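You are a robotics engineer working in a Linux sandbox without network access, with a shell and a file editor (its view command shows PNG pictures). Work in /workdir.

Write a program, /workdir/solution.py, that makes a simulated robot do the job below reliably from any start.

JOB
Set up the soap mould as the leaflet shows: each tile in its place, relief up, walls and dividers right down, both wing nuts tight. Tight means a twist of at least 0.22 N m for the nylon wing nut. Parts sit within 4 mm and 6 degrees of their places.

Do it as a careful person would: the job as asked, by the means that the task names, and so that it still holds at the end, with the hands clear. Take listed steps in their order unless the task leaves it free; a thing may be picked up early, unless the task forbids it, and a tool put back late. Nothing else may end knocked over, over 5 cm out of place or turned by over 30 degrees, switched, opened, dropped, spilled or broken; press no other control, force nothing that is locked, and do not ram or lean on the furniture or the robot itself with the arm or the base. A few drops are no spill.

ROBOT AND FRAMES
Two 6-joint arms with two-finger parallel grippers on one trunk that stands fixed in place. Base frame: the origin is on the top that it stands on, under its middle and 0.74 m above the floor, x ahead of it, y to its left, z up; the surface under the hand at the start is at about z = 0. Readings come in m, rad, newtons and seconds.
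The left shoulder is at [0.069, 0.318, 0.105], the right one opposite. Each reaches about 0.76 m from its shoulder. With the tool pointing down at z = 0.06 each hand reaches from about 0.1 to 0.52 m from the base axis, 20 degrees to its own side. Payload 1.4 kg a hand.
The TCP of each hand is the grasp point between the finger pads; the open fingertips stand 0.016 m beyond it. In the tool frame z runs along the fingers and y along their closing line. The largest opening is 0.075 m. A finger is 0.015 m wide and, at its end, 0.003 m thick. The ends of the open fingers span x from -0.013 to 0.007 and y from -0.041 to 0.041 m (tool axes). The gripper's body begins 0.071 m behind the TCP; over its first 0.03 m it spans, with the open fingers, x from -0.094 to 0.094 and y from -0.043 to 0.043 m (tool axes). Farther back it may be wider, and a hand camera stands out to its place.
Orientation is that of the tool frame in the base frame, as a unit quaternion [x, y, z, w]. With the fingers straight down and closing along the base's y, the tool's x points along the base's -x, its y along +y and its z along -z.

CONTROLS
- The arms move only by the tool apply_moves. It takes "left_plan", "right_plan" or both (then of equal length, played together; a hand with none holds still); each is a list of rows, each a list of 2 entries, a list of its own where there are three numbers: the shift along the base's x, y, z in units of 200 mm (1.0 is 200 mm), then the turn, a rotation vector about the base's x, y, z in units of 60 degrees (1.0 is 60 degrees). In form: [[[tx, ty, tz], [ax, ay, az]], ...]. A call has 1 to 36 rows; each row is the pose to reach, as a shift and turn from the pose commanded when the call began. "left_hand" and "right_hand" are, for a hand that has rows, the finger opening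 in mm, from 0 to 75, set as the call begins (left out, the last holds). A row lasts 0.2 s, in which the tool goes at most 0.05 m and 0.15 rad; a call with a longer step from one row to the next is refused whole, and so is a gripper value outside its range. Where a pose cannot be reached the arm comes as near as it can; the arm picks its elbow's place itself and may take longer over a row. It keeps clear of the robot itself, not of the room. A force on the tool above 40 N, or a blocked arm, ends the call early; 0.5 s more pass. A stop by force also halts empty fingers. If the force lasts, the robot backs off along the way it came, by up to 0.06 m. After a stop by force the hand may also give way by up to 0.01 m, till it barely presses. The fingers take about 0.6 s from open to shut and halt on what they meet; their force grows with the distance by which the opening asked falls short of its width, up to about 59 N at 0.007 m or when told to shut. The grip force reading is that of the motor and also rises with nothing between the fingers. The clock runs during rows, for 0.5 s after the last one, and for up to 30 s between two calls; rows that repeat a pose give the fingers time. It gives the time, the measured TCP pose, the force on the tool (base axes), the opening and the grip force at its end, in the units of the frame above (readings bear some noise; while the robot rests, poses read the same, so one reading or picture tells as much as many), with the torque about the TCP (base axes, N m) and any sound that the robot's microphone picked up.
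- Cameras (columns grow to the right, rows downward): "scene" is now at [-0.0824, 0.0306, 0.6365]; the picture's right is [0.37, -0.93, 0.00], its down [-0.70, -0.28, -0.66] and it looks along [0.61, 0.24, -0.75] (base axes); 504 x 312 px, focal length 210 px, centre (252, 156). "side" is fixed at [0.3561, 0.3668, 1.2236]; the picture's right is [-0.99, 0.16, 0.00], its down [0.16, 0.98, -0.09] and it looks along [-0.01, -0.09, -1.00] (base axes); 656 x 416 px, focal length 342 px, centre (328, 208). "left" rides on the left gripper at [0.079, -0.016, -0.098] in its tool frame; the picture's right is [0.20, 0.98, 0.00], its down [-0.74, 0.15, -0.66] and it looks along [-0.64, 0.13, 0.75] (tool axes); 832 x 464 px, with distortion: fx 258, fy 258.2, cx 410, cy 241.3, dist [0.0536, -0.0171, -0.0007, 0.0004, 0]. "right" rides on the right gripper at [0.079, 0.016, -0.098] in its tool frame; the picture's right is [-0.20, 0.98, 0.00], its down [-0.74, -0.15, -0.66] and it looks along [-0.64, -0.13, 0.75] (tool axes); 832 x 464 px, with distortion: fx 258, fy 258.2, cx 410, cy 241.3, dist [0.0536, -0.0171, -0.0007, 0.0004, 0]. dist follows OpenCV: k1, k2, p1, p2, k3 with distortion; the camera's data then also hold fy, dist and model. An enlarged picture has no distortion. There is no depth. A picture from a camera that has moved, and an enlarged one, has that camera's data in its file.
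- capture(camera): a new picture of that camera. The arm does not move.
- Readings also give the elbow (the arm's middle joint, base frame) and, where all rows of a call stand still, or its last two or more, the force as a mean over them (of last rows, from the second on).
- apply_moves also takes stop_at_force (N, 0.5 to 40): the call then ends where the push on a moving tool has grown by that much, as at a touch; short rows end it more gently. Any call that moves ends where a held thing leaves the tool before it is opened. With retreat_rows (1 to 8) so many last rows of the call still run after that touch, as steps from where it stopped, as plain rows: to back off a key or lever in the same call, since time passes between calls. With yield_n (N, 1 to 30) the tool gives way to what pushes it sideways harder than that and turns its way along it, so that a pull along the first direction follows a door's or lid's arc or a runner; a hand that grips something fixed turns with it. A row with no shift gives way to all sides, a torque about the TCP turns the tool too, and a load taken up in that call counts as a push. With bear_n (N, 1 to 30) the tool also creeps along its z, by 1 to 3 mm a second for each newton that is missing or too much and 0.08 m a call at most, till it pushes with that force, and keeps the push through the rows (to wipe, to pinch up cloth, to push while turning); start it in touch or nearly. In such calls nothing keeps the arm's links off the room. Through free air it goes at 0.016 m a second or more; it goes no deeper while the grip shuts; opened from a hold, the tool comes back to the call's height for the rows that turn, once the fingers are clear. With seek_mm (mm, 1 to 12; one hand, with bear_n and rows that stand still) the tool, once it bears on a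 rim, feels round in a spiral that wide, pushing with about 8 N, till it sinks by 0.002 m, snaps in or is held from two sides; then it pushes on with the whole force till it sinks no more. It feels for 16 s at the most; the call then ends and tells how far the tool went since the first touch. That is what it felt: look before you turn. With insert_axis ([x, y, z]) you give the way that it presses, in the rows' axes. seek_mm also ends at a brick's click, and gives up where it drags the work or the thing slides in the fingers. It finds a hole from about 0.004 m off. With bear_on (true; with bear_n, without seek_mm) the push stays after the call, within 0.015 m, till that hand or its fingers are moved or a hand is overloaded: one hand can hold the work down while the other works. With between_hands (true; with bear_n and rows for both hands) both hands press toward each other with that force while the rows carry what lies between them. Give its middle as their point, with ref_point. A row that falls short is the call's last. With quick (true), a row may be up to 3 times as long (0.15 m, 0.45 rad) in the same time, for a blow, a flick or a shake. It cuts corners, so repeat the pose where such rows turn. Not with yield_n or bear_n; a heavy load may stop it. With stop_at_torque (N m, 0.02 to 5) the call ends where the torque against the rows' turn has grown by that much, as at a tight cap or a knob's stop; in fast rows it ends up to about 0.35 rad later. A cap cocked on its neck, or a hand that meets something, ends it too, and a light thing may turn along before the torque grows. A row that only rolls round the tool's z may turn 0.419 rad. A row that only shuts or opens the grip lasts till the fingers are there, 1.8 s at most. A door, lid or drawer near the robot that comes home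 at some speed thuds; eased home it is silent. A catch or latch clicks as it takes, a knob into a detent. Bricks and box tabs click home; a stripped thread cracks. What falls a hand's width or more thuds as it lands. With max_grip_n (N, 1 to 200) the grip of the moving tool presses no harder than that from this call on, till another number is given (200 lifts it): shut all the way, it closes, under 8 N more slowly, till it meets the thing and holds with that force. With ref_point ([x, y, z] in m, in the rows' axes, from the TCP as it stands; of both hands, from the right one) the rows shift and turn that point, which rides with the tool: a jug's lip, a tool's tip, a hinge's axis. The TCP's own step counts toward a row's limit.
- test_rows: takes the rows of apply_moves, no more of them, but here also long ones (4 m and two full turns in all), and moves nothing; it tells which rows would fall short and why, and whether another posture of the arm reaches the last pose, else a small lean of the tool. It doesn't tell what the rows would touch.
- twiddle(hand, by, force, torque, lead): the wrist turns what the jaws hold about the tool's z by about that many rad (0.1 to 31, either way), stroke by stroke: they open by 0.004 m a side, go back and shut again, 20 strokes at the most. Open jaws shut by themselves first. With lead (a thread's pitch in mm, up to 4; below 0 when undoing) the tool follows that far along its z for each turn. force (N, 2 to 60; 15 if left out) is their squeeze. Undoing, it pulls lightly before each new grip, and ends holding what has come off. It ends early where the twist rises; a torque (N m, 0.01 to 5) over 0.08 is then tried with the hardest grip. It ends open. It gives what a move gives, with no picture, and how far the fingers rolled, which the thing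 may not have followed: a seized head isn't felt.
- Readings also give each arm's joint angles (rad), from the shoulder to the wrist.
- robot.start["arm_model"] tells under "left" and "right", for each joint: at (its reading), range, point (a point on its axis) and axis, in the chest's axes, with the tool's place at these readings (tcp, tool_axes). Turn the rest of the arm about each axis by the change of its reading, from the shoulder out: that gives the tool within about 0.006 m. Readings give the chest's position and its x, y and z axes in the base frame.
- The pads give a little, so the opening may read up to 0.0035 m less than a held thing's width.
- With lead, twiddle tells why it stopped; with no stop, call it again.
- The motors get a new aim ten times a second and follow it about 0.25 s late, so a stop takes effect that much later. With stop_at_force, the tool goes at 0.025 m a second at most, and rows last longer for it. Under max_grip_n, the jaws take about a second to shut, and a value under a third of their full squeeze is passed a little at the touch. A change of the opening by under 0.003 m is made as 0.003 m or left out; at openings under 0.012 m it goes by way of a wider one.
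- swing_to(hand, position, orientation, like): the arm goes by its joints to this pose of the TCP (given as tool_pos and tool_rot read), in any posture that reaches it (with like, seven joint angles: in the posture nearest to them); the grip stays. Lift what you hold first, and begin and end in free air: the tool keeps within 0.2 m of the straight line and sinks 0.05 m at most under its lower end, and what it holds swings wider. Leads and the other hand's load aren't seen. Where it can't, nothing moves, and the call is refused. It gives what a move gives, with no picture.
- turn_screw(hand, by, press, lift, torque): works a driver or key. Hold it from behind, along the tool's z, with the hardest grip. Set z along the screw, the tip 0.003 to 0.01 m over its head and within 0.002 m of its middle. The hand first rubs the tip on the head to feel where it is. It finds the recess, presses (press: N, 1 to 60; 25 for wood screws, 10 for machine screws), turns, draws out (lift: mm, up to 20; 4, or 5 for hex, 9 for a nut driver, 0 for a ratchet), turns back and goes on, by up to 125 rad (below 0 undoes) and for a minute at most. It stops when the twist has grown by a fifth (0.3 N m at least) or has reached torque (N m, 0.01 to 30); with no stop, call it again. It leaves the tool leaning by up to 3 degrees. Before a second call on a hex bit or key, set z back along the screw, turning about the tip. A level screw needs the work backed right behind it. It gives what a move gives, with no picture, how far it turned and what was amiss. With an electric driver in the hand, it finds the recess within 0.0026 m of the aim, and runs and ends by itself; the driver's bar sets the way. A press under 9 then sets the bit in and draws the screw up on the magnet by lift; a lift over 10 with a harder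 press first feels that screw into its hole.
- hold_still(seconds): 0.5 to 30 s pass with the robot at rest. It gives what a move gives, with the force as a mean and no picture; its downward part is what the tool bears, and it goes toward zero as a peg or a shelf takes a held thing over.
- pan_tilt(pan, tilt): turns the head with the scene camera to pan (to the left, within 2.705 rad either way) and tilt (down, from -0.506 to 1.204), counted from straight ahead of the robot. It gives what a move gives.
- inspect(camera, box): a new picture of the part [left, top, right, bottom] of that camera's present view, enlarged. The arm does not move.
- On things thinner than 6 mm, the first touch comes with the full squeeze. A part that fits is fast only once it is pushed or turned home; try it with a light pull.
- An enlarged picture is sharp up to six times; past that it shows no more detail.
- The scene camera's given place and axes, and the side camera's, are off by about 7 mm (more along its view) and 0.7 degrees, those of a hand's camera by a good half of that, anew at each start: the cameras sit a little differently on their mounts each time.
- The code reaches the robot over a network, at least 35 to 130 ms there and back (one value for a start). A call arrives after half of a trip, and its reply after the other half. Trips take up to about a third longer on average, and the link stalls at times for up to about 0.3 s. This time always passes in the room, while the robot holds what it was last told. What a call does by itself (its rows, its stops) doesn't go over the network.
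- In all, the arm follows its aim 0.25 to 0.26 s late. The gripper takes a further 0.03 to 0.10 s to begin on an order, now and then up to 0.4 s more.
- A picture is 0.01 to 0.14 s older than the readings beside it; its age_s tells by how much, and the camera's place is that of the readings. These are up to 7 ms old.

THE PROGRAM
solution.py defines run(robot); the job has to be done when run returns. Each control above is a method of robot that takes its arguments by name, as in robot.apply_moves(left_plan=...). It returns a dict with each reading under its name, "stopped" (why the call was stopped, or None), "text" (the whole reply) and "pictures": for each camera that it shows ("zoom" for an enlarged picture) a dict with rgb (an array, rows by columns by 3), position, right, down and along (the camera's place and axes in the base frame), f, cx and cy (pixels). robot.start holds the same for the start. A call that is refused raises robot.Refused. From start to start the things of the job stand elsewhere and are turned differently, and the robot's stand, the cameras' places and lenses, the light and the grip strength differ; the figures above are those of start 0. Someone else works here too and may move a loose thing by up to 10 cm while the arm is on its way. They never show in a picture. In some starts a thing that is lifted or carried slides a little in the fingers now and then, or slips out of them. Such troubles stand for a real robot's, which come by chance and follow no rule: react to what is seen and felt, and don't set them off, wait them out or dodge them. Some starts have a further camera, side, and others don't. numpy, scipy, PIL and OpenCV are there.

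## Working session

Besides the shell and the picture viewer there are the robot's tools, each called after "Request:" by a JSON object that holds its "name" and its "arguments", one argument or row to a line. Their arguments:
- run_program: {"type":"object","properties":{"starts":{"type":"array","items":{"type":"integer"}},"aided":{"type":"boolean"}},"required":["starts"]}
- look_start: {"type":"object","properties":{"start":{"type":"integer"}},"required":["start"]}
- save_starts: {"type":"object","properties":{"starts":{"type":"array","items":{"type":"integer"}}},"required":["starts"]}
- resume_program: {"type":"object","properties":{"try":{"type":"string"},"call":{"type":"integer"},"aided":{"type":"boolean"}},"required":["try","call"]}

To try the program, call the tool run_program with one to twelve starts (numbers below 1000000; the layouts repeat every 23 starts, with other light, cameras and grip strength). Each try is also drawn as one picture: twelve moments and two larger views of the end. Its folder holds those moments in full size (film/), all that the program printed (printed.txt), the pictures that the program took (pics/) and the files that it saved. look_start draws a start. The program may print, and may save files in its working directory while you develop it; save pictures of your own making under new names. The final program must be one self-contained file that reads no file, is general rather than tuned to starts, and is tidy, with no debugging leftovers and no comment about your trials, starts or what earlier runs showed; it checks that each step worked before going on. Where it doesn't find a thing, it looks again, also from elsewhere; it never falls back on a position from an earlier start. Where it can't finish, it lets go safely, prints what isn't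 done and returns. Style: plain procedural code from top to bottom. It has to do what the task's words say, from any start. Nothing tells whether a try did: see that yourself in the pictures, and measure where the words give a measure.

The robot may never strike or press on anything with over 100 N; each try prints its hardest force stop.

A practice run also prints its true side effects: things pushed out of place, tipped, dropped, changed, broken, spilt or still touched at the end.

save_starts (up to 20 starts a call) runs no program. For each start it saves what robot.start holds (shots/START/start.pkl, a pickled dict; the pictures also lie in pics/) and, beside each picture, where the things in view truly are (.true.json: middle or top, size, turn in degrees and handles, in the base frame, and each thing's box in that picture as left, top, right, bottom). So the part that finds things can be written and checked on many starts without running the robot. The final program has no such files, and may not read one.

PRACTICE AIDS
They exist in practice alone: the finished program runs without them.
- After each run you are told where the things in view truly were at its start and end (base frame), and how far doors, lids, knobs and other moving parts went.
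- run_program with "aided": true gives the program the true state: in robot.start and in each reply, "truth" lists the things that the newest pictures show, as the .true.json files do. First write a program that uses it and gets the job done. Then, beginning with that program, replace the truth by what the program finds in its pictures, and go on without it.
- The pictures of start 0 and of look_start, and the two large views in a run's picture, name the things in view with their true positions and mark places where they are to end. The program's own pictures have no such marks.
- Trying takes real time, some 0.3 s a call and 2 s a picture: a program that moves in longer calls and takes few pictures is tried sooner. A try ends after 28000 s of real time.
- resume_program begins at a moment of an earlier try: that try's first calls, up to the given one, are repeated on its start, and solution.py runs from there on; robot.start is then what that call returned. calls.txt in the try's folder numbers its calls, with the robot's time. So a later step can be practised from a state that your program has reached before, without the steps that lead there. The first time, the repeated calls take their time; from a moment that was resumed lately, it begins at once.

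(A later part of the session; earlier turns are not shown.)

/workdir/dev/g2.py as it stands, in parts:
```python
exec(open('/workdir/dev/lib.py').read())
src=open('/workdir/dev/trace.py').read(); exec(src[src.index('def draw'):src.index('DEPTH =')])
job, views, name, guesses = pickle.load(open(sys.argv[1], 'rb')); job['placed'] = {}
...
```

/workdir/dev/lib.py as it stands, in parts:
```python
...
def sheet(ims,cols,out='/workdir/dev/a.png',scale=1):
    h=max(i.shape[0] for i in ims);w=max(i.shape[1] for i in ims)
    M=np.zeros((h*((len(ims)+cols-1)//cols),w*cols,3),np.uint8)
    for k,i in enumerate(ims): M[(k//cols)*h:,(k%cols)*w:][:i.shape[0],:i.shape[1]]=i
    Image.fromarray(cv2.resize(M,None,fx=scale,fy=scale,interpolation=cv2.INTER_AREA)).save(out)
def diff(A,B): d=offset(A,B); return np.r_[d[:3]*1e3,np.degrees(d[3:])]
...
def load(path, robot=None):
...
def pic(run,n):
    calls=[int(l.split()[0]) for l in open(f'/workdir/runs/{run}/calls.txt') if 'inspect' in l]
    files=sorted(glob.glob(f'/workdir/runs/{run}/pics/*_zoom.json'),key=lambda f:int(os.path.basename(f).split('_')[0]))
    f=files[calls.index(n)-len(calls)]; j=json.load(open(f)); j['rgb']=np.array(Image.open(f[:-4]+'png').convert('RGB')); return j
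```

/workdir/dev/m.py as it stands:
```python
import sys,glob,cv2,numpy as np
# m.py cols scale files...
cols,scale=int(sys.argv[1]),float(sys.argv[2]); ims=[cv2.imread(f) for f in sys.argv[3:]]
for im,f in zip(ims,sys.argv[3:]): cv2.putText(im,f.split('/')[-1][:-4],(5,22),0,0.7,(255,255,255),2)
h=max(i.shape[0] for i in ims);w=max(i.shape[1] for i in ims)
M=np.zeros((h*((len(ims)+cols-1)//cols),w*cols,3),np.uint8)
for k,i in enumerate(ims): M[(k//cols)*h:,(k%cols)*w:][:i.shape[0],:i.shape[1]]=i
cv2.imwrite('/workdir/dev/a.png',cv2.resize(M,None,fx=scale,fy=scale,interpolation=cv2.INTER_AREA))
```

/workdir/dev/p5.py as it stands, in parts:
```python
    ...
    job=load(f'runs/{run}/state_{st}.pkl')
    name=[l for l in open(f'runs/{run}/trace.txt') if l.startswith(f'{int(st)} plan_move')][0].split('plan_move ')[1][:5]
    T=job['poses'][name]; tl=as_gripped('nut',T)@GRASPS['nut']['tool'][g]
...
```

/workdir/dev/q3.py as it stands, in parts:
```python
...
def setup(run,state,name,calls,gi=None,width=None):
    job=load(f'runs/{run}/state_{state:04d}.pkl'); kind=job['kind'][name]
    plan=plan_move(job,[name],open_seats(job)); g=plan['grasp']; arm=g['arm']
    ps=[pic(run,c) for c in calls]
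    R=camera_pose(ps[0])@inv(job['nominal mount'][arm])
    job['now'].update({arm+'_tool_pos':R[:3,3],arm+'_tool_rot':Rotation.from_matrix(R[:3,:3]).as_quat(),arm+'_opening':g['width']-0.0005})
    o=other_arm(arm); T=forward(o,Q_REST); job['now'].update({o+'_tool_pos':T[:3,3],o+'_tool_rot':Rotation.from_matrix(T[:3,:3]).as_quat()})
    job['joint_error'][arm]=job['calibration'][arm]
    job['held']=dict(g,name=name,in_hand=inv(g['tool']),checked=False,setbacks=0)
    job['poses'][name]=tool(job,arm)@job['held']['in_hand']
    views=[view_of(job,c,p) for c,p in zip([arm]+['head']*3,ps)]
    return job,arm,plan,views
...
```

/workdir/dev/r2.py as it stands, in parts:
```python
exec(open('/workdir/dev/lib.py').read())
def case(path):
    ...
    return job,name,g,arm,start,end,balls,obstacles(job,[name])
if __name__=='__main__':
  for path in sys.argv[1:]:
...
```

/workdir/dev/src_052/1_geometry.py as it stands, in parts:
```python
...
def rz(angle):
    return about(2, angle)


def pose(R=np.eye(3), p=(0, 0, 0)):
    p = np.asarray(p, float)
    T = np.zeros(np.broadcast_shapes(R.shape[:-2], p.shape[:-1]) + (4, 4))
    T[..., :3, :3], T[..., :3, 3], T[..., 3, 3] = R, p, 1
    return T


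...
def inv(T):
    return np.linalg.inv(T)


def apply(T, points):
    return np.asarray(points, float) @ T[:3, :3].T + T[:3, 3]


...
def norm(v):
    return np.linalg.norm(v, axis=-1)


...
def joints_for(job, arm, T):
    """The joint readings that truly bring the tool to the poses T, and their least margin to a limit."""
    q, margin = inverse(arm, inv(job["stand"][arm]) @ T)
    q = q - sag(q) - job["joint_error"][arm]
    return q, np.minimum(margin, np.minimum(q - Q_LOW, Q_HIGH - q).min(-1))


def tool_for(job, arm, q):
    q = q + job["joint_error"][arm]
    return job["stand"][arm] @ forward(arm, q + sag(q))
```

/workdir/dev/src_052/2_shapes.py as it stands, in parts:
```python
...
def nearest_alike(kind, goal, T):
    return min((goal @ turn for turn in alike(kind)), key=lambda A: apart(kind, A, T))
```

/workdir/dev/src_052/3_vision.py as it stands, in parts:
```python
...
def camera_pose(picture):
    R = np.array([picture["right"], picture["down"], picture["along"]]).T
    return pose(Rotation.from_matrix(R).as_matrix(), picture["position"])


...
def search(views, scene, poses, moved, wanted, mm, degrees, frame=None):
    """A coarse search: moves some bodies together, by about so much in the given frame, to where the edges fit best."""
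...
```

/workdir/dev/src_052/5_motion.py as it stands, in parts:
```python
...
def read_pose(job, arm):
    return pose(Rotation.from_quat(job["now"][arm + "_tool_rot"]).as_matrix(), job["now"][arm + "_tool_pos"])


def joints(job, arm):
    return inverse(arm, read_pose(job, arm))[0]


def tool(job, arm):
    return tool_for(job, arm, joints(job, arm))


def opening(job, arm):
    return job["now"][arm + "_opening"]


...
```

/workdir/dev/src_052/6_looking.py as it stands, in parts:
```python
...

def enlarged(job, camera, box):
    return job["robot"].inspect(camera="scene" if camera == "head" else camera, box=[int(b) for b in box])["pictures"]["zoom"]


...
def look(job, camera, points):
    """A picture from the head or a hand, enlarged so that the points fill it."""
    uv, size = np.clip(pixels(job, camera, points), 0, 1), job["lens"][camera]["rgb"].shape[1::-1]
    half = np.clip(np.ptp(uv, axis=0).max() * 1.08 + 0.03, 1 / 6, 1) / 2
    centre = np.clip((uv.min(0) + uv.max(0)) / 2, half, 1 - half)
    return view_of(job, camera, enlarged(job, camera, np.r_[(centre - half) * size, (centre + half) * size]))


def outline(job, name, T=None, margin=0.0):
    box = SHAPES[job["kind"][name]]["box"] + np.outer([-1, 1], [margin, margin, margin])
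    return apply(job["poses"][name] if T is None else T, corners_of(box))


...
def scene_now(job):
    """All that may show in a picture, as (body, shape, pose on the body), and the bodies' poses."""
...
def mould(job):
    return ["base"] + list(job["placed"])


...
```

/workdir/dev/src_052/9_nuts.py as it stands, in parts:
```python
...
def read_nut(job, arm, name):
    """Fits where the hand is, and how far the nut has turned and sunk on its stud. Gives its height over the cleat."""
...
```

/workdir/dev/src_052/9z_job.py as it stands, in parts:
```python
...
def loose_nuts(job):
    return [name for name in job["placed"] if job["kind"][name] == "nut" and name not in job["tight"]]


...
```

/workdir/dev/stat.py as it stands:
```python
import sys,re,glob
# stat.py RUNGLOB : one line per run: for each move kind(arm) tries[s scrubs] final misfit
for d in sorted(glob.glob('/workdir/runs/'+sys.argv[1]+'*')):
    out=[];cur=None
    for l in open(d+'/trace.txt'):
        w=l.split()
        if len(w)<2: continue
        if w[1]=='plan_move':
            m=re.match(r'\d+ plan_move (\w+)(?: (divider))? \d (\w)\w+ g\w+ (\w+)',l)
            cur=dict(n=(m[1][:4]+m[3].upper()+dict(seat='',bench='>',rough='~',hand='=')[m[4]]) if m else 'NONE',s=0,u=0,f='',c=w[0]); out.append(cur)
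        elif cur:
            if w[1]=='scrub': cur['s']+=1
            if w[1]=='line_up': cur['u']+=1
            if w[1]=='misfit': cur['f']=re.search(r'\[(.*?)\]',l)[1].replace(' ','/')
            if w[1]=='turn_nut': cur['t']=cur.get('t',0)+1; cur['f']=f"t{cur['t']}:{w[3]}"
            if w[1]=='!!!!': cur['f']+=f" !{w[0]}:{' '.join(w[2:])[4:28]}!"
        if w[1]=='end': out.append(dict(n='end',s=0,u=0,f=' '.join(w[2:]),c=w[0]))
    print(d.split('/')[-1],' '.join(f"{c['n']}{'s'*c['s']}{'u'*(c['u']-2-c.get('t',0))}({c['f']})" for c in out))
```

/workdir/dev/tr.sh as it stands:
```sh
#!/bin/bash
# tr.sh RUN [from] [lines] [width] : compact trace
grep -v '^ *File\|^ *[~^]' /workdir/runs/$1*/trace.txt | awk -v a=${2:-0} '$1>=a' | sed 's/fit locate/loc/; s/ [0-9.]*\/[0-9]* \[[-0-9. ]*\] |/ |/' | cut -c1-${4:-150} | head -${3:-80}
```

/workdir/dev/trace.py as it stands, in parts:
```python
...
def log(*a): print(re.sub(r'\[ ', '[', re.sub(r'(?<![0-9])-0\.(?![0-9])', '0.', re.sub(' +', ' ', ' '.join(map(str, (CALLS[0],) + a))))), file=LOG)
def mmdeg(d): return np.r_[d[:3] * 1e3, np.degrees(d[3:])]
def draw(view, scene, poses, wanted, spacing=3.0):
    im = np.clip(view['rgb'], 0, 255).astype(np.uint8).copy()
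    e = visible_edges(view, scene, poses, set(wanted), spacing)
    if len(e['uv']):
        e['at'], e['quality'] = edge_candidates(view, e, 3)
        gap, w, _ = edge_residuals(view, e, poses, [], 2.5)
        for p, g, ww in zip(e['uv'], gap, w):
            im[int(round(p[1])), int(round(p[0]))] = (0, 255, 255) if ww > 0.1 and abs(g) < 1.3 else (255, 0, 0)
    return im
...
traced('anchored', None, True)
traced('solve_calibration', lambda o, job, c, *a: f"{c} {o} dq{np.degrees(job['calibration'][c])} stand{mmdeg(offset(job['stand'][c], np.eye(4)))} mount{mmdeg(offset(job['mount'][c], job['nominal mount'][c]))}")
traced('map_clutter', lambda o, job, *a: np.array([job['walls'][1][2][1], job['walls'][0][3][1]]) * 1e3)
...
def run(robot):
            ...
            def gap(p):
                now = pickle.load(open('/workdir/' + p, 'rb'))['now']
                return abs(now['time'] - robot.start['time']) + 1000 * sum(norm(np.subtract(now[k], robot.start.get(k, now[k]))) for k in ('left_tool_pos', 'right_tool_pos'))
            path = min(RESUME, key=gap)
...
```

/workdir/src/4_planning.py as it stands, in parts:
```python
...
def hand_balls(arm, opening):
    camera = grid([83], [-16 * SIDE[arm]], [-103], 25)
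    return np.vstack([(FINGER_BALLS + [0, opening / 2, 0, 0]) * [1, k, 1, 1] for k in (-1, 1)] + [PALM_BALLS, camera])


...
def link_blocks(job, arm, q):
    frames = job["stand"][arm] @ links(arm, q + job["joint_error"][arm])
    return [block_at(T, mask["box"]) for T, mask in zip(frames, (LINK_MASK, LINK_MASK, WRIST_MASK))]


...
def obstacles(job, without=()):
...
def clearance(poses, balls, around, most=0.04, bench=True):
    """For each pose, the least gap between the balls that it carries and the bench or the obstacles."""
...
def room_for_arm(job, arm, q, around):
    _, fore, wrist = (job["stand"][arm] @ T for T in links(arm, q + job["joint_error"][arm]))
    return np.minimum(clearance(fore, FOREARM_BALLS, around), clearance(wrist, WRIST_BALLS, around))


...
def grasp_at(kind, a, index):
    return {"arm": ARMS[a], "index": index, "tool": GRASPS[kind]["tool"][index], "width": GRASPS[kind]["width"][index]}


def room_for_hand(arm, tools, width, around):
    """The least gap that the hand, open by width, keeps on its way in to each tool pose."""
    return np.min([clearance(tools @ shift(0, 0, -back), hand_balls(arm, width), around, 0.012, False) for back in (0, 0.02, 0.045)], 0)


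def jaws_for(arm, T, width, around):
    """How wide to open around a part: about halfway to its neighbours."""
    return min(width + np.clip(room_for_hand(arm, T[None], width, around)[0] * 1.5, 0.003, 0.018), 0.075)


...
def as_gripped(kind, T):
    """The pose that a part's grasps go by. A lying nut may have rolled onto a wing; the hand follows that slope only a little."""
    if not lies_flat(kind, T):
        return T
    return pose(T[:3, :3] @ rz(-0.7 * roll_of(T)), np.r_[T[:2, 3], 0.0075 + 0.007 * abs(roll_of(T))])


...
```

```bash
cd /workdir; python dev/stat.py 054; grep 'route lacks' runs/054*/trace.txt; n=$(grep "plan_move cleat" runs/054_start118/trace.txt | head -1 | cut -d' ' -f1); awk -v a=$n '$1>=a' runs/054_start118/trace.txt | grep "misfit cleat\|turn_nut\|plan_\|read_nut [0-9-]\|cleat . 0\.\|STOPPED" | cut -c1-170 | head -120
```

```text
054_start115 sunL(0.5/0.4) flowL(0.4/0.3) leafRsu(0.4/0.3) leafL(0.8/0.3) sunR>() sunL(0.6/0.3) flowR~(329.1/-17.3) flowL(0.8/0.2) wallLs(0.9/-0.2) wallL(0.6/0.3) blocL(0.8/1.1) blocR(459.5/-18.4) blocRsuu(1.8/-0.2) longL(1.1/-0.8) shorL(0.8/0.2) shorLs(1.3/0.8) cleaL(1.1/0.5) cleaL(1.6/0./) nutR(t13:0.49) nutL>( !767:fingers shut to 10.5 mm !) nutL>() nutL(t14:0.51) end(real=1511)
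054_start116 sunR(0.8/-0.1) flowRsu(0.5/0.1) leafR(0.2/0.3) sunR(0.6/0.2) leafR(0.5/0.4) flowR(0.3/0.3) wallL(0.5/0./) wallL(0.9/0./) blocRuu(1./50.1 !328:ll stands too far in for!) blocR~(317.6/31.8) wallR(0.8/0.1) blocRs(0.8/0.3) blocRs(0.8/0.1) longLsu(1./0.2) shorL(1.2/0.2) shorL(1.2/0.5) cleaL(0.9/0.2) cleaL(1.3/0.5) nutL(t13:0.57) nutR(t14:0.50) end(real=1491)
054_start117 sunR(0.8/-0.2) flowR(0.5/-0.1) flowR(0.9/0./) leafR(0.2/0.3) sunR(0.5/0.1) leafR(0.6/0.2) wallL(0.3/0.4) wallR(0.2/0.3) blocR(1./0.5) blocR>() blocR(1.2/0.1) longL(0.9/-0.4) shorL(1.1/0.4) shorL(1.7/0.9) cleaL(1.2/0.3) cleaLsu(0.8/0.2) nutR>() nutR(t14:0.51) nutR>( !783:fingers shut to 9.1 mm o!) nutRs(t13:0.44) end(real=1454)
054_start118 flowL(0.8/-0.1) sunR(0.8/-0.1) leafRsu(0.4/-0.4) leafL(0.4/0.2) sunR(1.4/-0.2) flowR~(353.5/-16.5) flowLs(1.1/0.5) wallLsu(5.8/9.2) wallL(0.9/-0.3) wallLs(1.4/0./) blocL(1.2/0./) blocR>() blocRsu(0.8/0.4) longLsu(0.8/-0.1) shorLu(0.9/0.6) shorL(1.1/0.4) cleaL(1.5/0.2) cleaL>() cleaL(0.6/0.2) nutL(t13:0.52) nutL~() nutL(t14:0.45) end(real=1781)
054_start119 flowR(0.6/0./) sunR(0.1/0./) leafR(0.5/0.2) sunR(0.7/-0.1) flowR(0.4/0.3) leafR(0.7/0.4) wallL(0.4/-0.1) wallL(0.3/-0.3) blocR(1.3/1.5) blocR(1.2/0.5) longL(0.9/-0.1) shorL(1./0.3) shorL(0.7/0.5) cleaL(1.2/0./) cleaL(0.9/0.4) nutLs(t13:0.53) nutR~() nutR(t14:0.43) end(real=1459)
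054_start120 sunL(0.6/0./) flowL(329.1/-17.8) leafL(0.6/0.2) leafL(0.7/0.3) flowL(330.2/-18.3) sunL(0.7/0.4) flowL(0.7/0.3) flowR>() flowL(0.3/0.2) wallL(0.4/-0.1) wallL(1.3/-0.3) blocLu(0.4/-0.1) blocR>() blocLs(0.9/0.1) longL(1.4/-0.7) shorL(1.5/0.5) shorL(1.5/0.5) cleaL(0.9/0.4) cleaL(1.4/0.2) nutL~() nutL>() nutL(t14:0.46) nutL~() nutL>() nutLu(t14:0.47) end(real=1765)
655 plan_move cleat 1 left g925 seat cost 2.6 [392 154 58]
657 fit sight x1 left 0.61/260 [0. 0. 0.8 -0.1 -0.1 0. ] | cleat 1 0.63/260 [-0.1 -0.2 0. 0. 0. 0.2]
669 fit locate x1 left 0.79/1648 [0.8 0.3 0.7 0.1 0. 0.1] | cleat 1 0.80/385 [0.1 0.1 -0.9 -0.3 0.1 -0.1]
669 misfit cleat [3.5 44.5] [0.7 2.4 42.7 1.2 0.4 1.1]
672 misfit cleat [1. 19.1] [-0.7 -0.2 19.1 0. -0.1 -0.2]
675 misfit cleat [0.8 4.1] [-0.1 0.6 3.8 -0.1 -0.5 -0.1]
679 misfit cleat [0.6 0.7] [0.1 -0.2 0.2 -0.2 -0.6 -0.2]
684 fit locate x1 left 0.77/1664 [0.4 -0.8 -0.1 0. 0. -0.2] | cleat 1 0.70/434 [0.6 0.6 0. -0.1 0.4 -0.4]
684 misfit cleat [1.5 0.2] [0.6 0.6 0. -0.1 0.4 -0.4]
684 plan_move cleat 2 left g426 bench cost 5.6 [140 479 0]
687 fit sight x1 left 0.61/175 [0. 0. 0.7 0. 0. 0. ] | cleat 2 0.64/175 [0.2 -0.8 0. 0. 0. 0.3]
706 plan_move cleat 2 left g6 seat cost 1.8 [147 165 58]
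708 fit sight x1 left 0.88/254 [0. 0. -0.3 0. 0.2 0. ] | cleat 2 0.91/254 [0.1 0. 0. 0. 0. 0. ]
717 fit locate x1 left 0.84/2173 [0.4 -0.6 -0.3 0.1 0.1 -0.1] | base 0.79/814 [-2.2 -1.1 0. 0. 0. -0.1] | cleat 2 0.89/274 [0. 0. -0.3 0. 0.3 0. ]
717 misfit cleat [3.3 46.2] [-2.9 -0.8 45.3 -0.6 -0.5 -0.1]
719 misfit cleat [1. 21.] [0.6 0.6 21. 0. 0.1 0. ]
721 misfit cleat [0.4 4.7] [0.3 0.2 4.4 0.2 0.2 0. ]
722 misfit cleat [0.5 0.4] [0.3 0.2 -0.1 0.3 0.3 0. ]
727 fit locate x1 left 0.83/2350 [0.2 -0.2 -0.5 -0.3 0. -0.2] | cleat 2 0.85/225 [0.4 -0.1 -0.4 0.5 0. 0. ]
727 misfit cleat [0.6 0.2] [0.4 -0.1 -0.4 0.5 0. 0. ]
727 plan_move nut 2 left g42 seat cost 5.2 [391 155 88]
749 plan_stroke left [0. 0. 0.] 65
751 read_nut 5.2 yaw 178 rel -67
755 turn_nut False 0.05 idle 0.07 left -0.00 of 3.49 grip 0.9 19.2 off [1.7 -0.3 -5. ] F[0 0 2] lag[-3 1 -4]
759 read_nut 6.5 yaw 78 rel 14
763 turn_nut False 0.06 idle 0.06 left -0.00 of 3.49 grip 3.2 19.2 off [-0.3 -1.9 -5.5] F[1 -2 3] lag[1 5 -3]
767 read_nut 7.9 yaw 81 rel 17
770 STOPPED apply_moves stopped in row 32 (left hand): the held thing left the tool; the commanded pose is now the measured one
771 turn_nut False 0.12 idle 0.07 left -0.00 of 3.49 grip 1.2 19.0 off [0.1 0.9 -5. ] F[-1 0 4] lag[0 1 -6]
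775 read_nut 7.3 yaw 78 rel 14
781 turn_nut False 0.06 idle 0.06 left -0.00 of 3.49 grip 3.1 19.1 off [-0.9 -0.4 -2.3] F[1 -1 2] lag[0 2 0]
785 read_nut 8.3 yaw 82 rel 17
790 turn_nut False 0.06 idle 0.06 left -0.00 of 3.49 grip 1.7 19.0 off [-0.9 1.3 -2.4] F[2 -1 1] lag[1 0 1]
794 read_nut 9.5 yaw 81 rel 16
797 turn_nut False 0.07 idle 0.06 left -0.00 of 3.49 grip 2.7 19.4 off [-1. 0.4 -0.3] F[2 -1 2] lag[0 1 1]
801 read_nut 5.6 yaw 81 rel 17
804 turn_nut False 0.05 idle 0.06 left -0.00 of 3.49 grip 1.1 19.3 off [0.8 -0.6 -1.8] F[2 -1 1] lag[-1 2 0]
808 read_nut 4.4 yaw 81 rel 16
811 turn_nut False 0.07 idle 0.06 left -0.00 of 3.49 grip 3.3 19.4 off [0.8 -1. -2.1] F[0 0 1] lag[0 2 0]
815 read_nut 2.3 yaw 81 rel 17
818 turn_nut False 0.06 idle 0.06 left -0.00 of 3.49 grip 3.1 19.4 off [0.3 -2.9 0.4] F[1 -2 2] lag[0 4 0]
822 read_nut 1.4 yaw 82 rel 17
825 turn_nut False 0.05 idle 0.06 left -0.00 of 3.49 grip 1.2 19.3 off [0.8 -0.7 -0.6] F[0 0 1] lag[0 2 1]
829 read_nut 0.6 yaw 80 rel 16
859 turn_nut False 0.09 idle 0.06 left -0.00 of 3.49 grip 3.2 19.6 off [-0.6 -3.2 -0.6] F[1 -2 1] lag[1 5 2]
863 read_nut 0.6 yaw 82 rel 18
893 turn_nut False 0.01 idle 0.06 left -0.00 of 3.49 grip 3.3 19.2 off [0.5 -1.5 -0.5] F[2 -2 2] lag[-1 3 1]
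897 read_nut 0.2 yaw 81 rel 16
923 turn_nut True 0.52 idle 0.06 left 0.64 of 3.49 grip 19.2 21.2 off [2.2 -4.1 0.3] F[2 -3 4] lag[-2 6 0]
926 read_nut -0.1 yaw 130 rel 47
927 plan_move nut 1 left gNone rough cost 1.1 [359 316 7]
954 fit find_group x1 head 0.84/2876 [0. 0. 0.3 0. 0. 0. ] | cleat 1 0.96/276 [0.1 0. -0.4 -0.4 0.1 -4.6] | nut 2 0.90/75 [0. 0. 0.6 -1. 0.1 3.7]
958 plan_move nut 1 left g42 seat cost 6.3 [146 164 87]
980 plan_stroke left [0. 0. 0.] 40
983 read_nut 5.8 yaw 87 rel 48
986 turn_nut False 0.06 idle 0.07 left -0.00 of 3.49 grip 1.8 19.0 off [-0.2 -1.9 -3.8] F[0 0 0] lag[-1 2 -1]
990 read_nut 5.9 yaw 55 rel 15
993 turn_nut False 0.12 idle 0.08 left -0.00 of 3.49 grip 1.6 19.3 off [0.8 -2.4 -4.1] F[1 0 0] lag[-1 3 -1]
997 read_nut 5.4 yaw 55 rel 16
1001 turn_nut False 0.04 idle 0.07 left -0.00 of 3.49 grip 1.3 19.0 off [1.7 -1.5 -4.8] F[0 -1 0] lag[-1 3 0]
1005 read_nut 4.7 yaw 53 rel 13
1008 turn_nut False 0.08 idle 0.08 left -0.00 of 3.49 grip 2.2 19.0 off [0.8 -1.9 -4.5] F[0 -2 0] lag[0 3 1]
1012 read_nut 4.2 yaw 55 rel 15
1015 turn_nut False 0.07 idle 0.08 left -0.00 of 3.49 grip 1.7 19.4 off [0.3 -2.6 -4.8] F[1 -1 0] lag[0 3 1]
1019 read_nut 3.8 yaw 57 rel 18
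1022 turn_nut False 0.08 idle 0.08 left -0.00 of 3.49 grip 1.5 19.0 off [1.1 -1.3 -4.6] F[1 -3 0] lag[-1 1 0]
1026 read_nut 3.0 yaw 54 rel 15
1029 turn_nut False 0.10 idle 0.08 left -0.00 of 3.49 grip 2.2 19.0 off [0.4 -1.8 -5.1] F[1 0 0] lag[0 2 0]
1033 read_nut 2.7 yaw 55 rel 16
1036 turn_nut False 0.13 idle 0.08 left -0.00 of 3.49 grip 1.8 19.0 off [0.5 -1.1 -5.3] F[0 -2 -1] lag[0 2 1]
1040 read_nut 2.3 yaw 55 rel 15
1043 turn_nut False 0.08 idle 0.08 left -0.00 of 3.49 grip 1.8 18.8 off [0.6 -1.8 -4.9] F[1 -2 0] lag[0 3 1]
1047 read_nut 1.8 yaw 54 rel 15
1050 turn_nut False 0.09 idle 0.08 left -0.00 of 3.49 grip 2.1 19.2 off [0. -1.9 -5. ] F[-1 -1 0] lag[1 3 0]
1054 read_nut 1.1 yaw 56 rel 17
1084 turn_nut False 0.07 idle 0.08 left -0.00 of 3.49 grip 0.9 19.0 off [0.3 -2. -1.9] F[0 -1 1] lag[1 2 0]
1088 read_nut 1.0 yaw 56 rel 17
1118 turn_nut False 0.11 idle 0.08 left -0.00 of 3.49 grip 1.2 18.8 off [0.3 -1.7 -1.9] F[0 0 1] lag[1 2 1]
1122 read_nut 0.5 yaw 56 rel 16
1152 turn_nut False 0.26 idle 0.08 left -0.00 of 3.49 grip 4.8 19.4 off [0.5 -2.1 -2.6] F[0 -2 1] lag[0 2 1]
1156 read_nut 0.2 yaw 59 rel 20
1163 turn_nut True 0.45 idle 0.08 left 2.98 of 3.49 grip 48.2 16.7 off [1.1 1.4 -4.6] F[0 2 -3] lag[0 -1 4]
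1166 read_nut 0.0 yaw 44 rel 33
```

```bash
cd /workdir; r=runs/054_start118; grep "fit read_nut" $r/trace.txt | head -14 | cut -c1-140; python dev/m.py 3 0.55 $r/fit_0751* $r/fit_0759* $r/fit_0767* $r/fit_0794* $r/fit_0801* $r/fit_0815* $r/fit_0829* $r/fit_0897* $r/fit_0926*
```

```text
751 fit read_nut x3 nut 2 0.84/126 [-0.2 -0.5 0.3 -2.5 -1. 0.1]
759 fit read_nut x3 nut 2 0.77/113 [-0.2 0. 0.3 0.2 0.5 -0.3]
767 fit read_nut x3 nut 2 0.74/138 [0.1 -0.2 0.2 1.1 0.8 0.9]
775 fit read_nut x3 nut 2 0.72/133 [0.3 -0.2 0.1 1.2 1.1 -1.9]
785 fit read_nut x3 nut 2 0.68/132 [0.2 -0.2 0.6 1.6 1.2 -1.4]
794 fit read_nut x9 nut 2 0.18/129 [0. -0.1 0.9 0.1 1.5 -4.8]
801 fit read_nut x3 nut 2 0.78/130 [-0.4 -0.1 0.1 0.8 -0.3 0.6]
808 fit read_nut x3 nut 2 0.73/130 [-0.5 0. 0.1 0.6 -0.4 0.9]
815 fit read_nut x3 nut 2 0.74/114 [-0.1 0. -0.6 0.1 0.1 -0.3]
822 fit read_nut x3 nut 2 0.74/138 [-0.2 0. -0.9 1.4 0.3 1.1]
829 fit read_nut x3 nut 2 0.67/113 [-0.1 0. -1.2 0.3 -0.4 -0.3]
863 fit read_nut x3 nut 2 0.70/139 [-0.1 0. -1.4 1.3 -0.1 1.1]
897 fit read_nut x3 nut 2 0.69/116 [0. -0.1 -2. 1.4 0. 0.2]
926 fit read_nut x3 nut 2 0.80/112 [0.1 0.2 -2.3 -0.3 -1.8 -0.8]
```

View /workdir/dev/a.png

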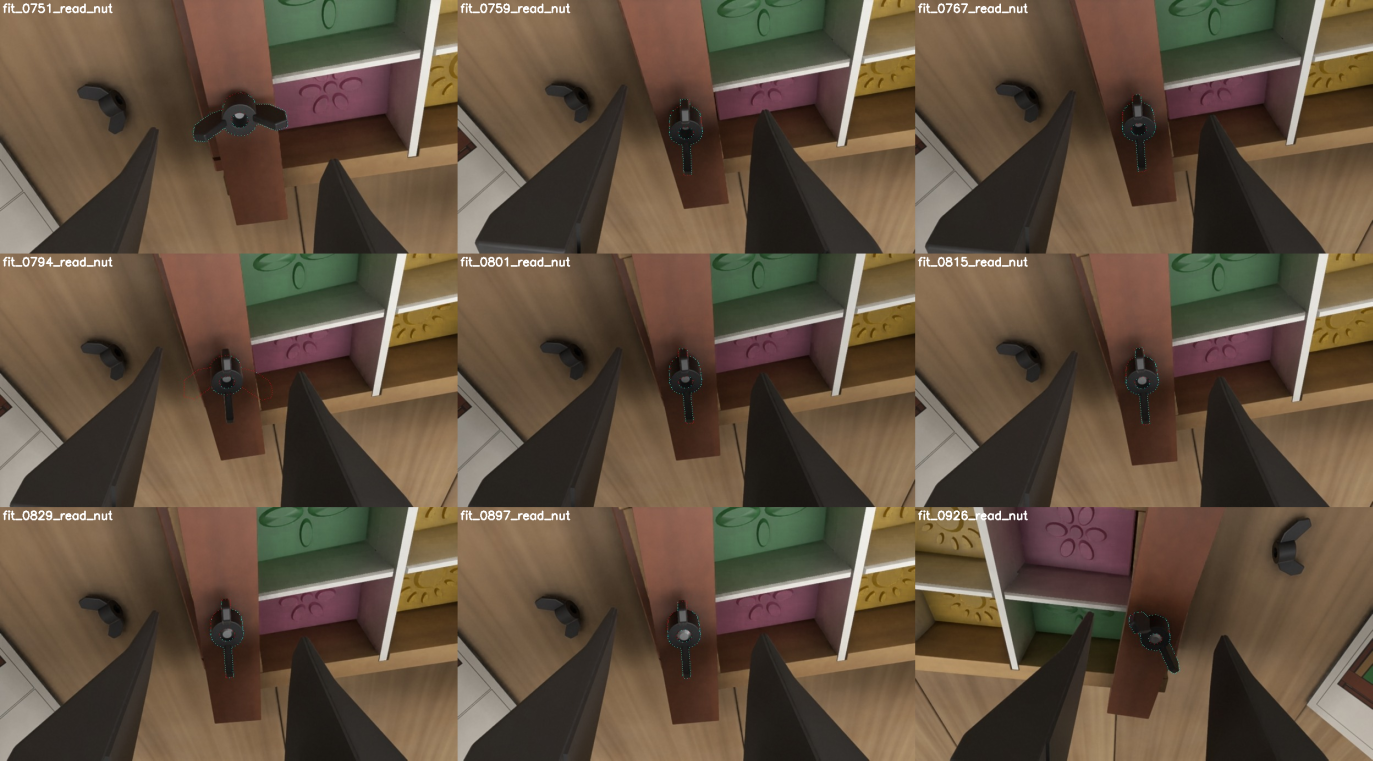

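```bash
cd /workdir; cat > dev/n2.py <<'E'
exec(open('/workdir/dev/lib.py').read())
import re
def replay(run,state,verbose=True,draws=()):
    job=load(f'runs/{run}/state_{state:04d}.pkl'); name=loose_nuts(job)[0]
    L=[l.split() for l in open(f'runs/{run}/trace.txt')]
    L=[w for w in L if w[0].isdigit() and int(w[0])>=state]
    arm=[w[2] for w in L if w[1]=='plan_stroke'][0]
    calls=[]
    for w in L[1:]:
        if w[1]=='====' and int(w[0])>state: break
        if w[1]=='read_nut' and w[2]!='SETBACK': calls.append((int(w[0]),float(w[2]),float(w[4])))
    job['joint_error'][arm]=job['calibration'][arm]; job['now'][arm+'_opening']=0.062
    out=[];ims=[]
    for n,h,yaw in calls:
        p=pic(run,n); T=camera_pose(p)@inv(job['nominal mount'][arm])
        job['now'][arm+'_tool_pos']=T[:3,3]; job['now'][arm+'_tool_rot']=Rotation.from_matrix(T[:3,:3]).as_quat()
        globals()['enlarged']=lambda *a:p
        if out: job['poses'][name]=pose(rz(np.radians(yaw)),job['poses'][name][:3,3])
        try: g=read_nut(job,arm,name)
        except Setback: g=np.nan
        nominal=tool_for(dict(job,joint_error=job['calibration']),arm,joints(job,arm))
        B=inv(job['poses']['base'])
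        cleat=min((c for c in job['placed'] if job['kind'][c]=='cleat'),key=lambda c:norm(job['poses'][c][:3,3]-job['poses'][name][:3,3]))
        cl=diff(B@job['poses'][cleat],nearest_alike('cleat',job['placed'][cleat],B@job['poses'][cleat]))
        if verbose: print(n,h,round(g*1e3,1),'hand',diff(B@tool(job,arm),B@nominal).round(1),'cleat',cl.round(1))
        out.append((g*1e3,*diff(B@tool(job,arm),B@nominal)[:3],cl[5]))
        if n in draws:
            view=look(job,arm,outline(job,name)); scene,poses=scene_now(job); ims.append(draw(view,scene,poses,mould(job)))
    if ims: sheet(ims,2,scale=0.8)
    return np.array(out)
src=open('dev/trace.py').read(); exec(src[src.index('def draw'):src.index('DEPTH =')])
if __name__=='__main__': replay(sys.argv[1],int(sys.argv[2]),draws=[int(a) for a in sys.argv[3:]])
E
python dev/n2.py 054_start118 749 751 759 785 815
```

```text
751 5.2 5.1 hand [-3.4 -1.1  1.2 -0.1 -0.1  0.1] cleat [ 0.5  0.2 -0.2  0.3  0.2 -0.3]
759 6.5 6.5 hand [-2.2  0.2  0.8  0.3  0.1  0. ] cleat [-0.2 -0.1  0.5 -0.  -0.1 -0.9]
767 7.9 8.0 hand [-2.  -0.7  1.4  0.6  0.8  0.3] cleat [-0.8 -0.1  1.2 -0.1 -0.2 -1. ]
775 7.3 7.7 hand [-1.8 -1.   1.8  0.7  0.9  0.3] cleat [-0.7 -0.   1.   0.3 -0.1 -1. ]
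785 8.3 8.1 hand [-1.7 -1.4  2.   0.8  1.1  0.5] cleat [-0.9 -0.   1.4  0.2 -0.2 -0.8]
794 9.5 9.2 hand [-1.7 -2.1  3.6  1.5  1.2  0.7] cleat [-0.9 -0.2  0.9 -0.7 -0.2 -0.7]
801 5.6 5.7 hand [-2.7 -0.5  1.7  0.9  0.4  0.3] cleat [ 0.3 -0.   0.5  0.2  0.1 -4.6]
808 4.4 4.4 hand [-2.6 -0.2  1.4  0.7  0.2  0.1] cleat [ 0.2  0.   0.3  0.1  0.1 -4.8]
815 2.3 2.2 hand [-1.8  0.5  0.4  0.2 -0.  -0.3] cleat [ 0.7  0.1 -0.5  0.2  0.2 -5.2]
822 1.4 1.3 hand [-1.9  0.7  0.6  0.1 -0.  -0.3] cleat [ 0.6  0.1 -0.4  0.2  0.2 -5.2]
829 0.6 1.1 hand [-2.3  0.6  0.1  0.1 -0.2 -0.2] cleat [ 0.7  0.  -0.5  0.   0.2 -5. ]
863 0.6 0.4 hand [-1.7  0.5  0.4  0.2  0.  -0.3] cleat [ 0.8  0.  -0.5  0.   0.3 -5.1]
897 0.2 0.2 hand [-2.   0.4  0.7  0.2  0.  -0.3] cleat [ 0.8  0.  -0.4  0.1  0.3 -5.2]
926 -0.1 -0.3 hand [-0.6 -0.9  0.5  0.1  0.3  0.2] cleat [ 1.  -0.2 -0.1  0.   0.5 -4.8]
```

```bash
cd /workdir; cat > dev/n3.py <<'E'
import sys,glob,re,numpy as np
exec(open('/workdir/dev/lib.py').read())
for d in sorted(sum([glob.glob('runs/'+a+'*') for a in sys.argv[1:]],[])):
    rows=[]
    for l in open(d+'/trace.txt'):
        w=l.split()
        if len(w)>2 and w[1]=='plan_stroke': rows.append([' '.join(w[2:6]),[]])
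        if len(w)>2 and w[1]=='turn_nut' and 'off' in l: rows[-1][1].append(float(re.search(r'off \[(.*?)\]',l)[1].split()[2]))
    job=load(sorted(glob.glob(d+'/state_*.pkl'))[-1]); B=inv(job['poses']['base'])
    ys=[]
    for n in [n for n in job['placed'] if job['kind'][n]=='nut']:
        c=min((c for c in job['placed'] if job['kind'][c]=='cleat'),key=lambda c:norm(job['poses'][c][:3,3]-job['poses'][n][:3,3]))
        ys.append(diff(B@job['poses'][c],nearest_alike('cleat',job['placed'][c],B@job['poses'][c]))[5])
    for r,y in zip(rows,ys): print(d[5:],r[0],' '.join(f'{z:.0f}' for z in r[1]),f'yaw {y:.1f}')
E
python dev/n3.py 052 053 054
```

```text
052_start102 left [-2.8 -2.8 0. 3 2 -4 1 2 1 -1 1 -2 3 -1 -1 1 yaw -0.0
052_start102 left [0. 0. 0.] -5 -5 -4 -4 -4 -5 -4 -5 -4 -4 -5 -4 -3 -4 yaw -0.3
052_start103 right [0. 0. 0.] -4 -5 -4 -3 -3 -3 -2 -3 -2 -3 -5 -5 -2 -0 yaw 0.0
052_start103 left [0. 0. 0.] -5 -5 -3 -2 -0 -1 -1 -2 -2 -1 -1 -1 -0 yaw -0.7
052_start105 left [0. 0. 0.] -6 -5 -5 -5 -4 -5 -5 -4 -5 -5 -4 -3 -2 yaw 0.0
052_start105 left [0. 0. 0.] -4 -3 -3 -5 -4 -3 -3 -2 -2 -3 -3 -1 -1 0 yaw -0.2
052_start106 right [0. 0. 0.] -6 -6 -4 -2 -3 -3 -3 -3 -3 -3 -3 -2 -1 yaw -0.0
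052_start107 left [0. 0. 0.] -6 -6 -5 -6 -3 -5 -5 -5 -6 -5 -5 -1 -4 yaw 0.0
052_start107 left [-4. 0. 0.] -2 -1 -0 0 0 -3 1 -2 -1 1 1 -2 -0 yaw 0.3
052_start108 right [0. 0. 0.] -6 -6 -6 -6 -5 -5 -5 -4 -3 -4 -1 -3 -0 yaw -0.4
052_start108 left [0. 0. 0.] -5 -6 -5 -4 -4 -4 -5 -4 -5 -6 -4 -4 -4 yaw 0.0
053_start109 left [0. 0. 0.] -5 -6 -5 -6 -6 -5 -5 -4 -5 -5 -5 -4 -5 yaw 0.1
053_start109 left [0. 0. 0.] -6 -6 -6 -4 -2 -3 -1 -2 -2 -2 -2 -2 0 -2 yaw -2.7
053_start110 right [0. 0. 0.] -5 -4 -4 -4 -4 -4 -3 -3 -4 -6 -5 -5 -1 -3 yaw 0.0
053_start110 left [0. 0. 0.] -5 -4 -4 -4 -4 -4 -4 -4 -4 -4 -4 -4 -1 yaw -0.2
053_start112 left [0. 0. 0.] -5 -5 -4 -4 -4 -3 -2 -3 -3 -4 -3 -4 -0 yaw 0.0
053_start112 right [0. 0. 0.] -5 -6 -6 -6 -3 -3 -3 -3 -2 -3 -1 -1 -1 yaw -1.8
053_start113 left [0. 0. 0.] -6 -2 -2 -1 -4 -2 -4 -0 -1 -2 -2 -1 -0 yaw 0.0
053_start113 left [0. 0. 0.] -4 -4 -4 -3 -4 -4 -4 -5 -5 -5 -5 -1 -0 yaw -0.9
053_start114 left [-8.1 -8.1 0. -2 4 5 5 4 4 6 5 1 5 5 0 2 yaw 0.3
053_start114 left [0. 0. 0.] -5 -4 -4 -2 -2 -2 -3 -2 -4 -3 -0 -1 -1 yaw -0.6
053_start129 left [0. 0. 0.] -6 -4 -3 -2 -2 -3 -5 -4 -3 -2 -3 -3 -0 yaw -0.0
053_start129 right [0. 0. 0.] -5 -3 -2 -5 -2 -2 -3 -1 -2 -3 -2 -0 -2 yaw 0.1
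054_start115 left [0. 0. 0.] -6 -6 -5 -5 -3 -2 -3 -2 -2 -2 -3 -2 -0 yaw -0.0
054_start115 left [0. 0. 0.] -4 -4 -5 -4 -5 -5 -5 -4 -4 -5 -4 -4 -2 -1 yaw -1.5
054_start116 left [0. 0. 0.] -5 -6 -3 -4 -3 -3 -3 -5 -4 -3 -4 -3 0 yaw 0.0
054_start116 right [2.8 -2.8 0. -2 1 1 2 1 4 -5 0 2 3 -1 -1 -1 1 yaw -0.2
054_start117 right [0. 0. 0.] -4 -1 0 -1 -2 0 -1 -0 -0 -0 -2 -1 -1 0 yaw 0.0
054_start117 left [0. 0. 0.] -6 -4 -3 -2 -2 -4 -3 -3 -3 -2 -2 -1 0 yaw -0.3
054_start118 left [0. 0. 0.] -5 -6 -5 -2 -2 -0 -2 -2 0 -1 -1 -0 0 yaw 0.0
054_start118 left [0. 0. 0.] -4 -4 -5 -4 -5 -5 -5 -5 -5 -5 -2 -2 -3 -5 yaw -2.3
054_start119 left [0. 0. 0.] -6 -6 -4 -3 -4 -5 -2 -4 -1 -2 -1 -0 0 yaw -0.0
054_start119 left [-5.7 -5.7 0. -1 4 5 1 3 3 6 7 9 6 4 6 0 2 yaw -0.2
054_start120 left [0. 0. 0.] -4 -3 -6 -5 -5 -4 -5 -4 -5 -5 -4 -2 -1 -4 yaw -0.2
054_start120 left [0. 0. 0.] -4 -2 -2 -2 -1 -1 -1 -3 -1 -1 -1 -1 -0 0 yaw 0.5
```

```bash
cd /workdir; grep '!!!!' runs/054*/trace.txt | cut -c6-120; for n in $(grep "!!!! the fingers do not" runs/054_start120/trace.txt | cut -d' ' -f1); do dev/tr.sh 054_start120 $((n-11)) 40 190 | grep -v marks | awk -v b=$n '$1<=b'; done; n=$(grep "!!!! the right hand meets" runs/054_start115/trace.txt | cut -d' ' -f1); dev/tr.sh 054_start115 $((n-9)) 20 190 | awk -v b=$n '$1<=b'; for r in 115 117; do n=$(grep "!!!! the fingers shut" runs/054_start$r/trace.txt | cut -d' ' -f1); dev/tr.sh 054_start$r $((n-11)) 20 190 | awk -v b=$n '$1<=b'; done
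```

```text
054_start115/trace.txt:394 !!!! the right hand meets something while lining up
054_start115/trace.txt:767 !!!! the fingers shut to 10.5 mm on the nut
054_start116/trace.txt:328 !!!! a wall stands too far in for the end block
054_start117/trace.txt:783 !!!! the fingers shut to 9.1 mm on the nut
054_start118/trace.txt:322 !!!! the wall is not right down in its place
054_start120/trace.txt:103 !!!! the fingers do not get around the flower
054_start120/trace.txt:190 !!!! the fingers do not get around the flower
93 set_jaws left 50.0 -> 50.3 0.0 at [364.1 237.1 35.7] F[2 -1 0] lag[0 0 0]
96 loc x1 left | sun 2 0.97/294 [0.5 0.3 0. 0. 0. 0. ]
96 misfit sun [0.6 0. ] [0.5 0.3 0. 0. 0. 0. ]
96 ==== next_move t=199 real=200 placed=1 437MB
96 plan_move flower 1 left g15 seat cost 2.8 [310 308 17]
98 fit sight x1 left | flower 1 0.98/206 [-0.4 -0.1 0. 0. 0. 0. ]
100 line_up [-0.2 0. 1.3 -0.1 0. -0.3] F[0 0 1] lag[0 1 -7]
101 reach [-0.9 -1.4 7.7 -0.1 -0.4 -0.3] F[-2 1 3] lag[1 3 -15] q[5.1 6. 14. 7.6 17.5 4.7]
102 reach [0.1 -1.4 7.1 0. -0.6 -0.3] F[-3 0 7] lag[1 4 -22] q[5.2 6. 14. 7.6 17.5 4.7]
103 reach [0.6 -1. 7.1 -0.1 -0.5 -0.3] F[-4 1 6] lag[1 5 -23] q[5.1 6.1 14. 7.6 17.5 4.7]
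103 !!!! the fingers do not get around the flower
103 ==== take_stock t=214 real=213 placed=1 437MB
179 loc x1 left | leaf 2 0.97/225 [0.6 -0.4 0.1 0.1 -0.2 0. ]
179 misfit leaf [0.7 0.3] [0.6 -0.4 0.1 0.1 -0.2 0. ]
179 ==== next_move t=327 real=302 placed=3 437MB
179 plan_move flower 1 left g17 seat cost 5.3 [310 308 17]
181 fit sight x1 left | flower 1 0.99/205 [0.2 0. 0. 0. 0. 0. ]
187 line_up [0.4 -0.2 -0.5 -0.1 0.1 -0.2] F[0 0 0] lag[1 -1 -3]
188 reach [0.1 -3.3 9. -0.3 -0.8 -0.2] F[0 0 4] lag[1 3 -12] q[4.8 6.3 13.6 7.7 17.4 4.6]
189 reach [0.6 -3.1 8. -0.5 -0.8 -0.2] F[-1 -1 6] lag[0 6 -20] q[4.8 6.3 13.6 7.6 17.4 4.6]
190 reach [0.7 -2.7 7.7 -0.6 -0.6 -0.2] F[-2 0 8] lag[-1 8 -24] q[4.8 6.3 13.6 7.7 17.4 4.5]
190 !!!! the fingers do not get around the flower
190 ==== take_stock t=346 real=312 placed=3 437MB
386 set_jaws left 43.7 -> 43.7 0.0 at [310.4 362.4 56.1] F[0 0 0] lag[0 -1 1]
389 loc x1 left | block 2 0.90/226 [0.3 0.2 0.6 0.5 0. 0.4]
389 misfit block [0.8 1.1] [0.3 0.2 0.6 0.5 0. 0.4]
389 ==== next_move t=663 real=586 placed=9 430MB
389 plan_move block 1 right g54 seat cost 5.8 [324 116 18]
392 fit sight x1 right | block 1 0.91/180 [0.1 0.4 0. 0. 0. 0. ]
394 line_up SETBACK the right hand meets something while lining up
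394 !!!! the right hand meets something while lining up
394 ==== take_stock t=679 real=593 placed=9 430MB
758 turn_nut True 0.49 idle 0.09 left 1.43 of 3.49 grip 20.5 21.8 off [4. -1.6 -0.2] F[0 0 0] lag[-2 4 0]
760 set_jaws left 62.0 -> 61.9 0.1 at [324.3 119.8 110.6] F[0 1 -1] lag[2 0 4]
761 fit read_nut x3 nut 1 0.74/124 [-0.6 0.5 -1.5 1.5 0.7 1.1]
761 read_nut -0.2 yaw 170 rel 52
762 ==== next_move t=1318 real=1187 placed=16 430MB
762 plan_move nut 2 left g37 bench cost 11.5 [465 479 7]
764 fit sight x1 left | nut 2 0.81/125 [1.3 -0.4 -0.1 1.7 1.2 1.9]
765 line_up [0.4 0.9 1.5 -0.7 -0.4 -0.3] F[2 1 1] lag[0 -1 -7]
766 lower [-0.5 0.8 8.3 -0.2 -0.2 0. ] z 22.8 F[2 1 6] lag[1 -1 -16]
767 set_jaws left 0.0 -> 10.5 59.0 at [471.3 313.7 32.4] F[1 1 9] lag[1 0 -25]
767 !!!! the fingers shut to 10.5 mm on the nut
767 ==== take_stock t=1328 real=1194 placed=16 430MB
773 set_jaws right 62.0 -> 62.3 0.1 at [344.4 -102.5 116.4] F[-1 -1 -1] lag[1 -1 0]
774 fit read_nut x3 nut 2 0.66/124 [-0.3 -0.4 -0.9 -1.4 1.8 1.4]
774 read_nut 0.0 yaw 139 rel 40
775 ==== next_move t=1268 real=1153 placed=16 431MB
775 plan_move nut 1 right g40 bench cost 10.8 [460 -390 7]
778 fit sight x1 right | nut 1 0.69/128 [1.3 1.2 -0.1 -1.6 1.2 -0.6]
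781 line_up [-1. -0.4 -1.1 -0.3 0.2 0.1] F[1 1 2] lag[-1 1 -8]
782 lower [-1. 0.2 7.8 -0.2 0.2 0.1] z 23.1 F[1 0 6] lag[-1 0 -16]
783 set_jaws right 0.0 -> 9.1 49.8 at [507.5 36.4 32.5] F[0 0 7] lag[-6 -4 -25]
783 !!!! the fingers shut to 9.1 mm on the nut
783 ==== take_stock t=1281 real=1161 placed=16 431MB
```

```bash
cd /workdir; python dev/m.py 3 0.55 runs/054_start120/fit_0098* runs/054_start120/fit_0181* runs/054_start115/fit_0392* runs/054_start115/fit_0764* runs/054_start117/fit_0778* runs/054_start120/film/03*; cat > dev/q4.py <<'E'
exec(open('/workdir/dev/lib.py').read())
for path,name,a,g in [('054_start120/state_0096','flower 1',0,15),('054_start120/state_0179','flower 1',0,17),('054_start115/state_0389','block 1',1,54),('054_start115/state_0762','nut 2',0,37),('054_start117/state_0775','nut 1',1,40)]:
    job=load('runs/'+path+'.pkl'); kind=job['kind'][name]; G=grasp_at(kind,a,g); arm=G['arm']
    T=as_gripped(kind,job['poses'][name])@G['tool']; around=obstacles(job,[name]); w=jaws_for(arm,T,G['width'],around)
    print(path,'width',G['width'],'jaws',w,'tool',T[:3,3],'z',T[:3,2],'y',T[:3,1],'part',job['poses'][name][:3,3],job['poses'][name][2,:3],'tips',apply(T,[0,0,.016]))
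    q=joints_for(job,arm,T[None])[0]; print('  q',q,'bench',clearance(T[None],hand_balls(arm,w),{}),'clutter',clearance(T[None],hand_balls(arm,w),{'clutter':job['clutter']},bench=False))
    for b in around['blocks']:
        r=[room_for_hand(arm,T[None],w,{'blocks':[b]})[0],room_for_arm(job,arm,q,{'blocks':[b]})[0]]
        if min(r)<0.0119: print('  ',b[2],b[3],np.array(r)*1e3)
E
python dev/q4.py
```

```text
054_start120/state_0096 width 0.047 jaws 0.065 tool [0.48 0.09 0.02] z [ 0.34 -0.   -0.94] y [0. 1. 0.] part [0.48 0.09 0.  ] [-0. -0.  1.] tips [0.48 0.09 0.01]
  q [[0.51 0.61 1.4  0.75 1.75 0.48]] bench [0.] clutter [0.02]
   [ 0.48 -0.01  0.  ] [0.55 0.04 0.01] [ 8.1 40. ]
054_start120/state_0179 width 0.047 jaws 0.0583460365342047 tool [0.49 0.1  0.02] z [ 0.34  0.01 -0.94] y [-0.02  1.   -0.  ] part [0.51 0.1  0.  ] [-0.  0.  1.] tips [0.49 0.1  0.01]
  q [[0.47 0.64 1.37 0.77 1.74 0.46]] bench [0.] clutter [0.01]
054_start115/state_0389 width 0.03 jaws 0.03406861735588851 tool [ 0.35 -0.28  0.03] z [ 0.22  0.45 -0.87] y [-0.9   0.43  0.  ] part [ 0.35 -0.29 -0.  ] [-0. -0.  1.] tips [ 0.35 -0.28  0.02]
  q [[-0.1   0.02  2.2   0.72  1.08 -1.22]] bench [0.01] clutter [0.02]
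   [-1. -2.  0.] [ 1.   -0.44  1.  ] [ 2.71 40.  ]
054_start115/state_0762 width 0.038 jaws 0.041 tool [0.47 0.31 0.02] z [ 0.09 -0.09 -0.99] y [ 0.66  0.75 -0.  ] part [0.48 0.3  0.01] [0.01 1.   0.  ] tips [0.47 0.31 0.  ]
  q [[ 0.02  0.69  1.32  1.09  1.47 -0.74]] bench [0.] clutter [0.]
   [0.23 0.34 0.06] [0.39 0.38 0.08] [ 2.91 40.  ]
054_start117/state_0775 width 0.038 jaws 0.041 tool [0.5  0.03 0.02] z [ 0.29  0.42 -0.86] y [-0.8   0.6   0.02] part [0.51 0.05 0.01] [-0.07  1.   -0.01] tips [0.5  0.04 0.01]
  q [[ 0.61  0.9   0.98  0.77  1.38 -0.24]] bench [0.] clutter [0.02]
   [ 0.12 -0.06  0.02] [0.39 0.06 0.07] [ 1.89 40.  ]
   [ 0.3  -0.18  0.06] [ 0.39 -0.02  0.08] [ 2.12 40.  ]
   [ 0.31 -0.15  0.02] [ 0.38 -0.05  0.07] [ 5. 40.]
```

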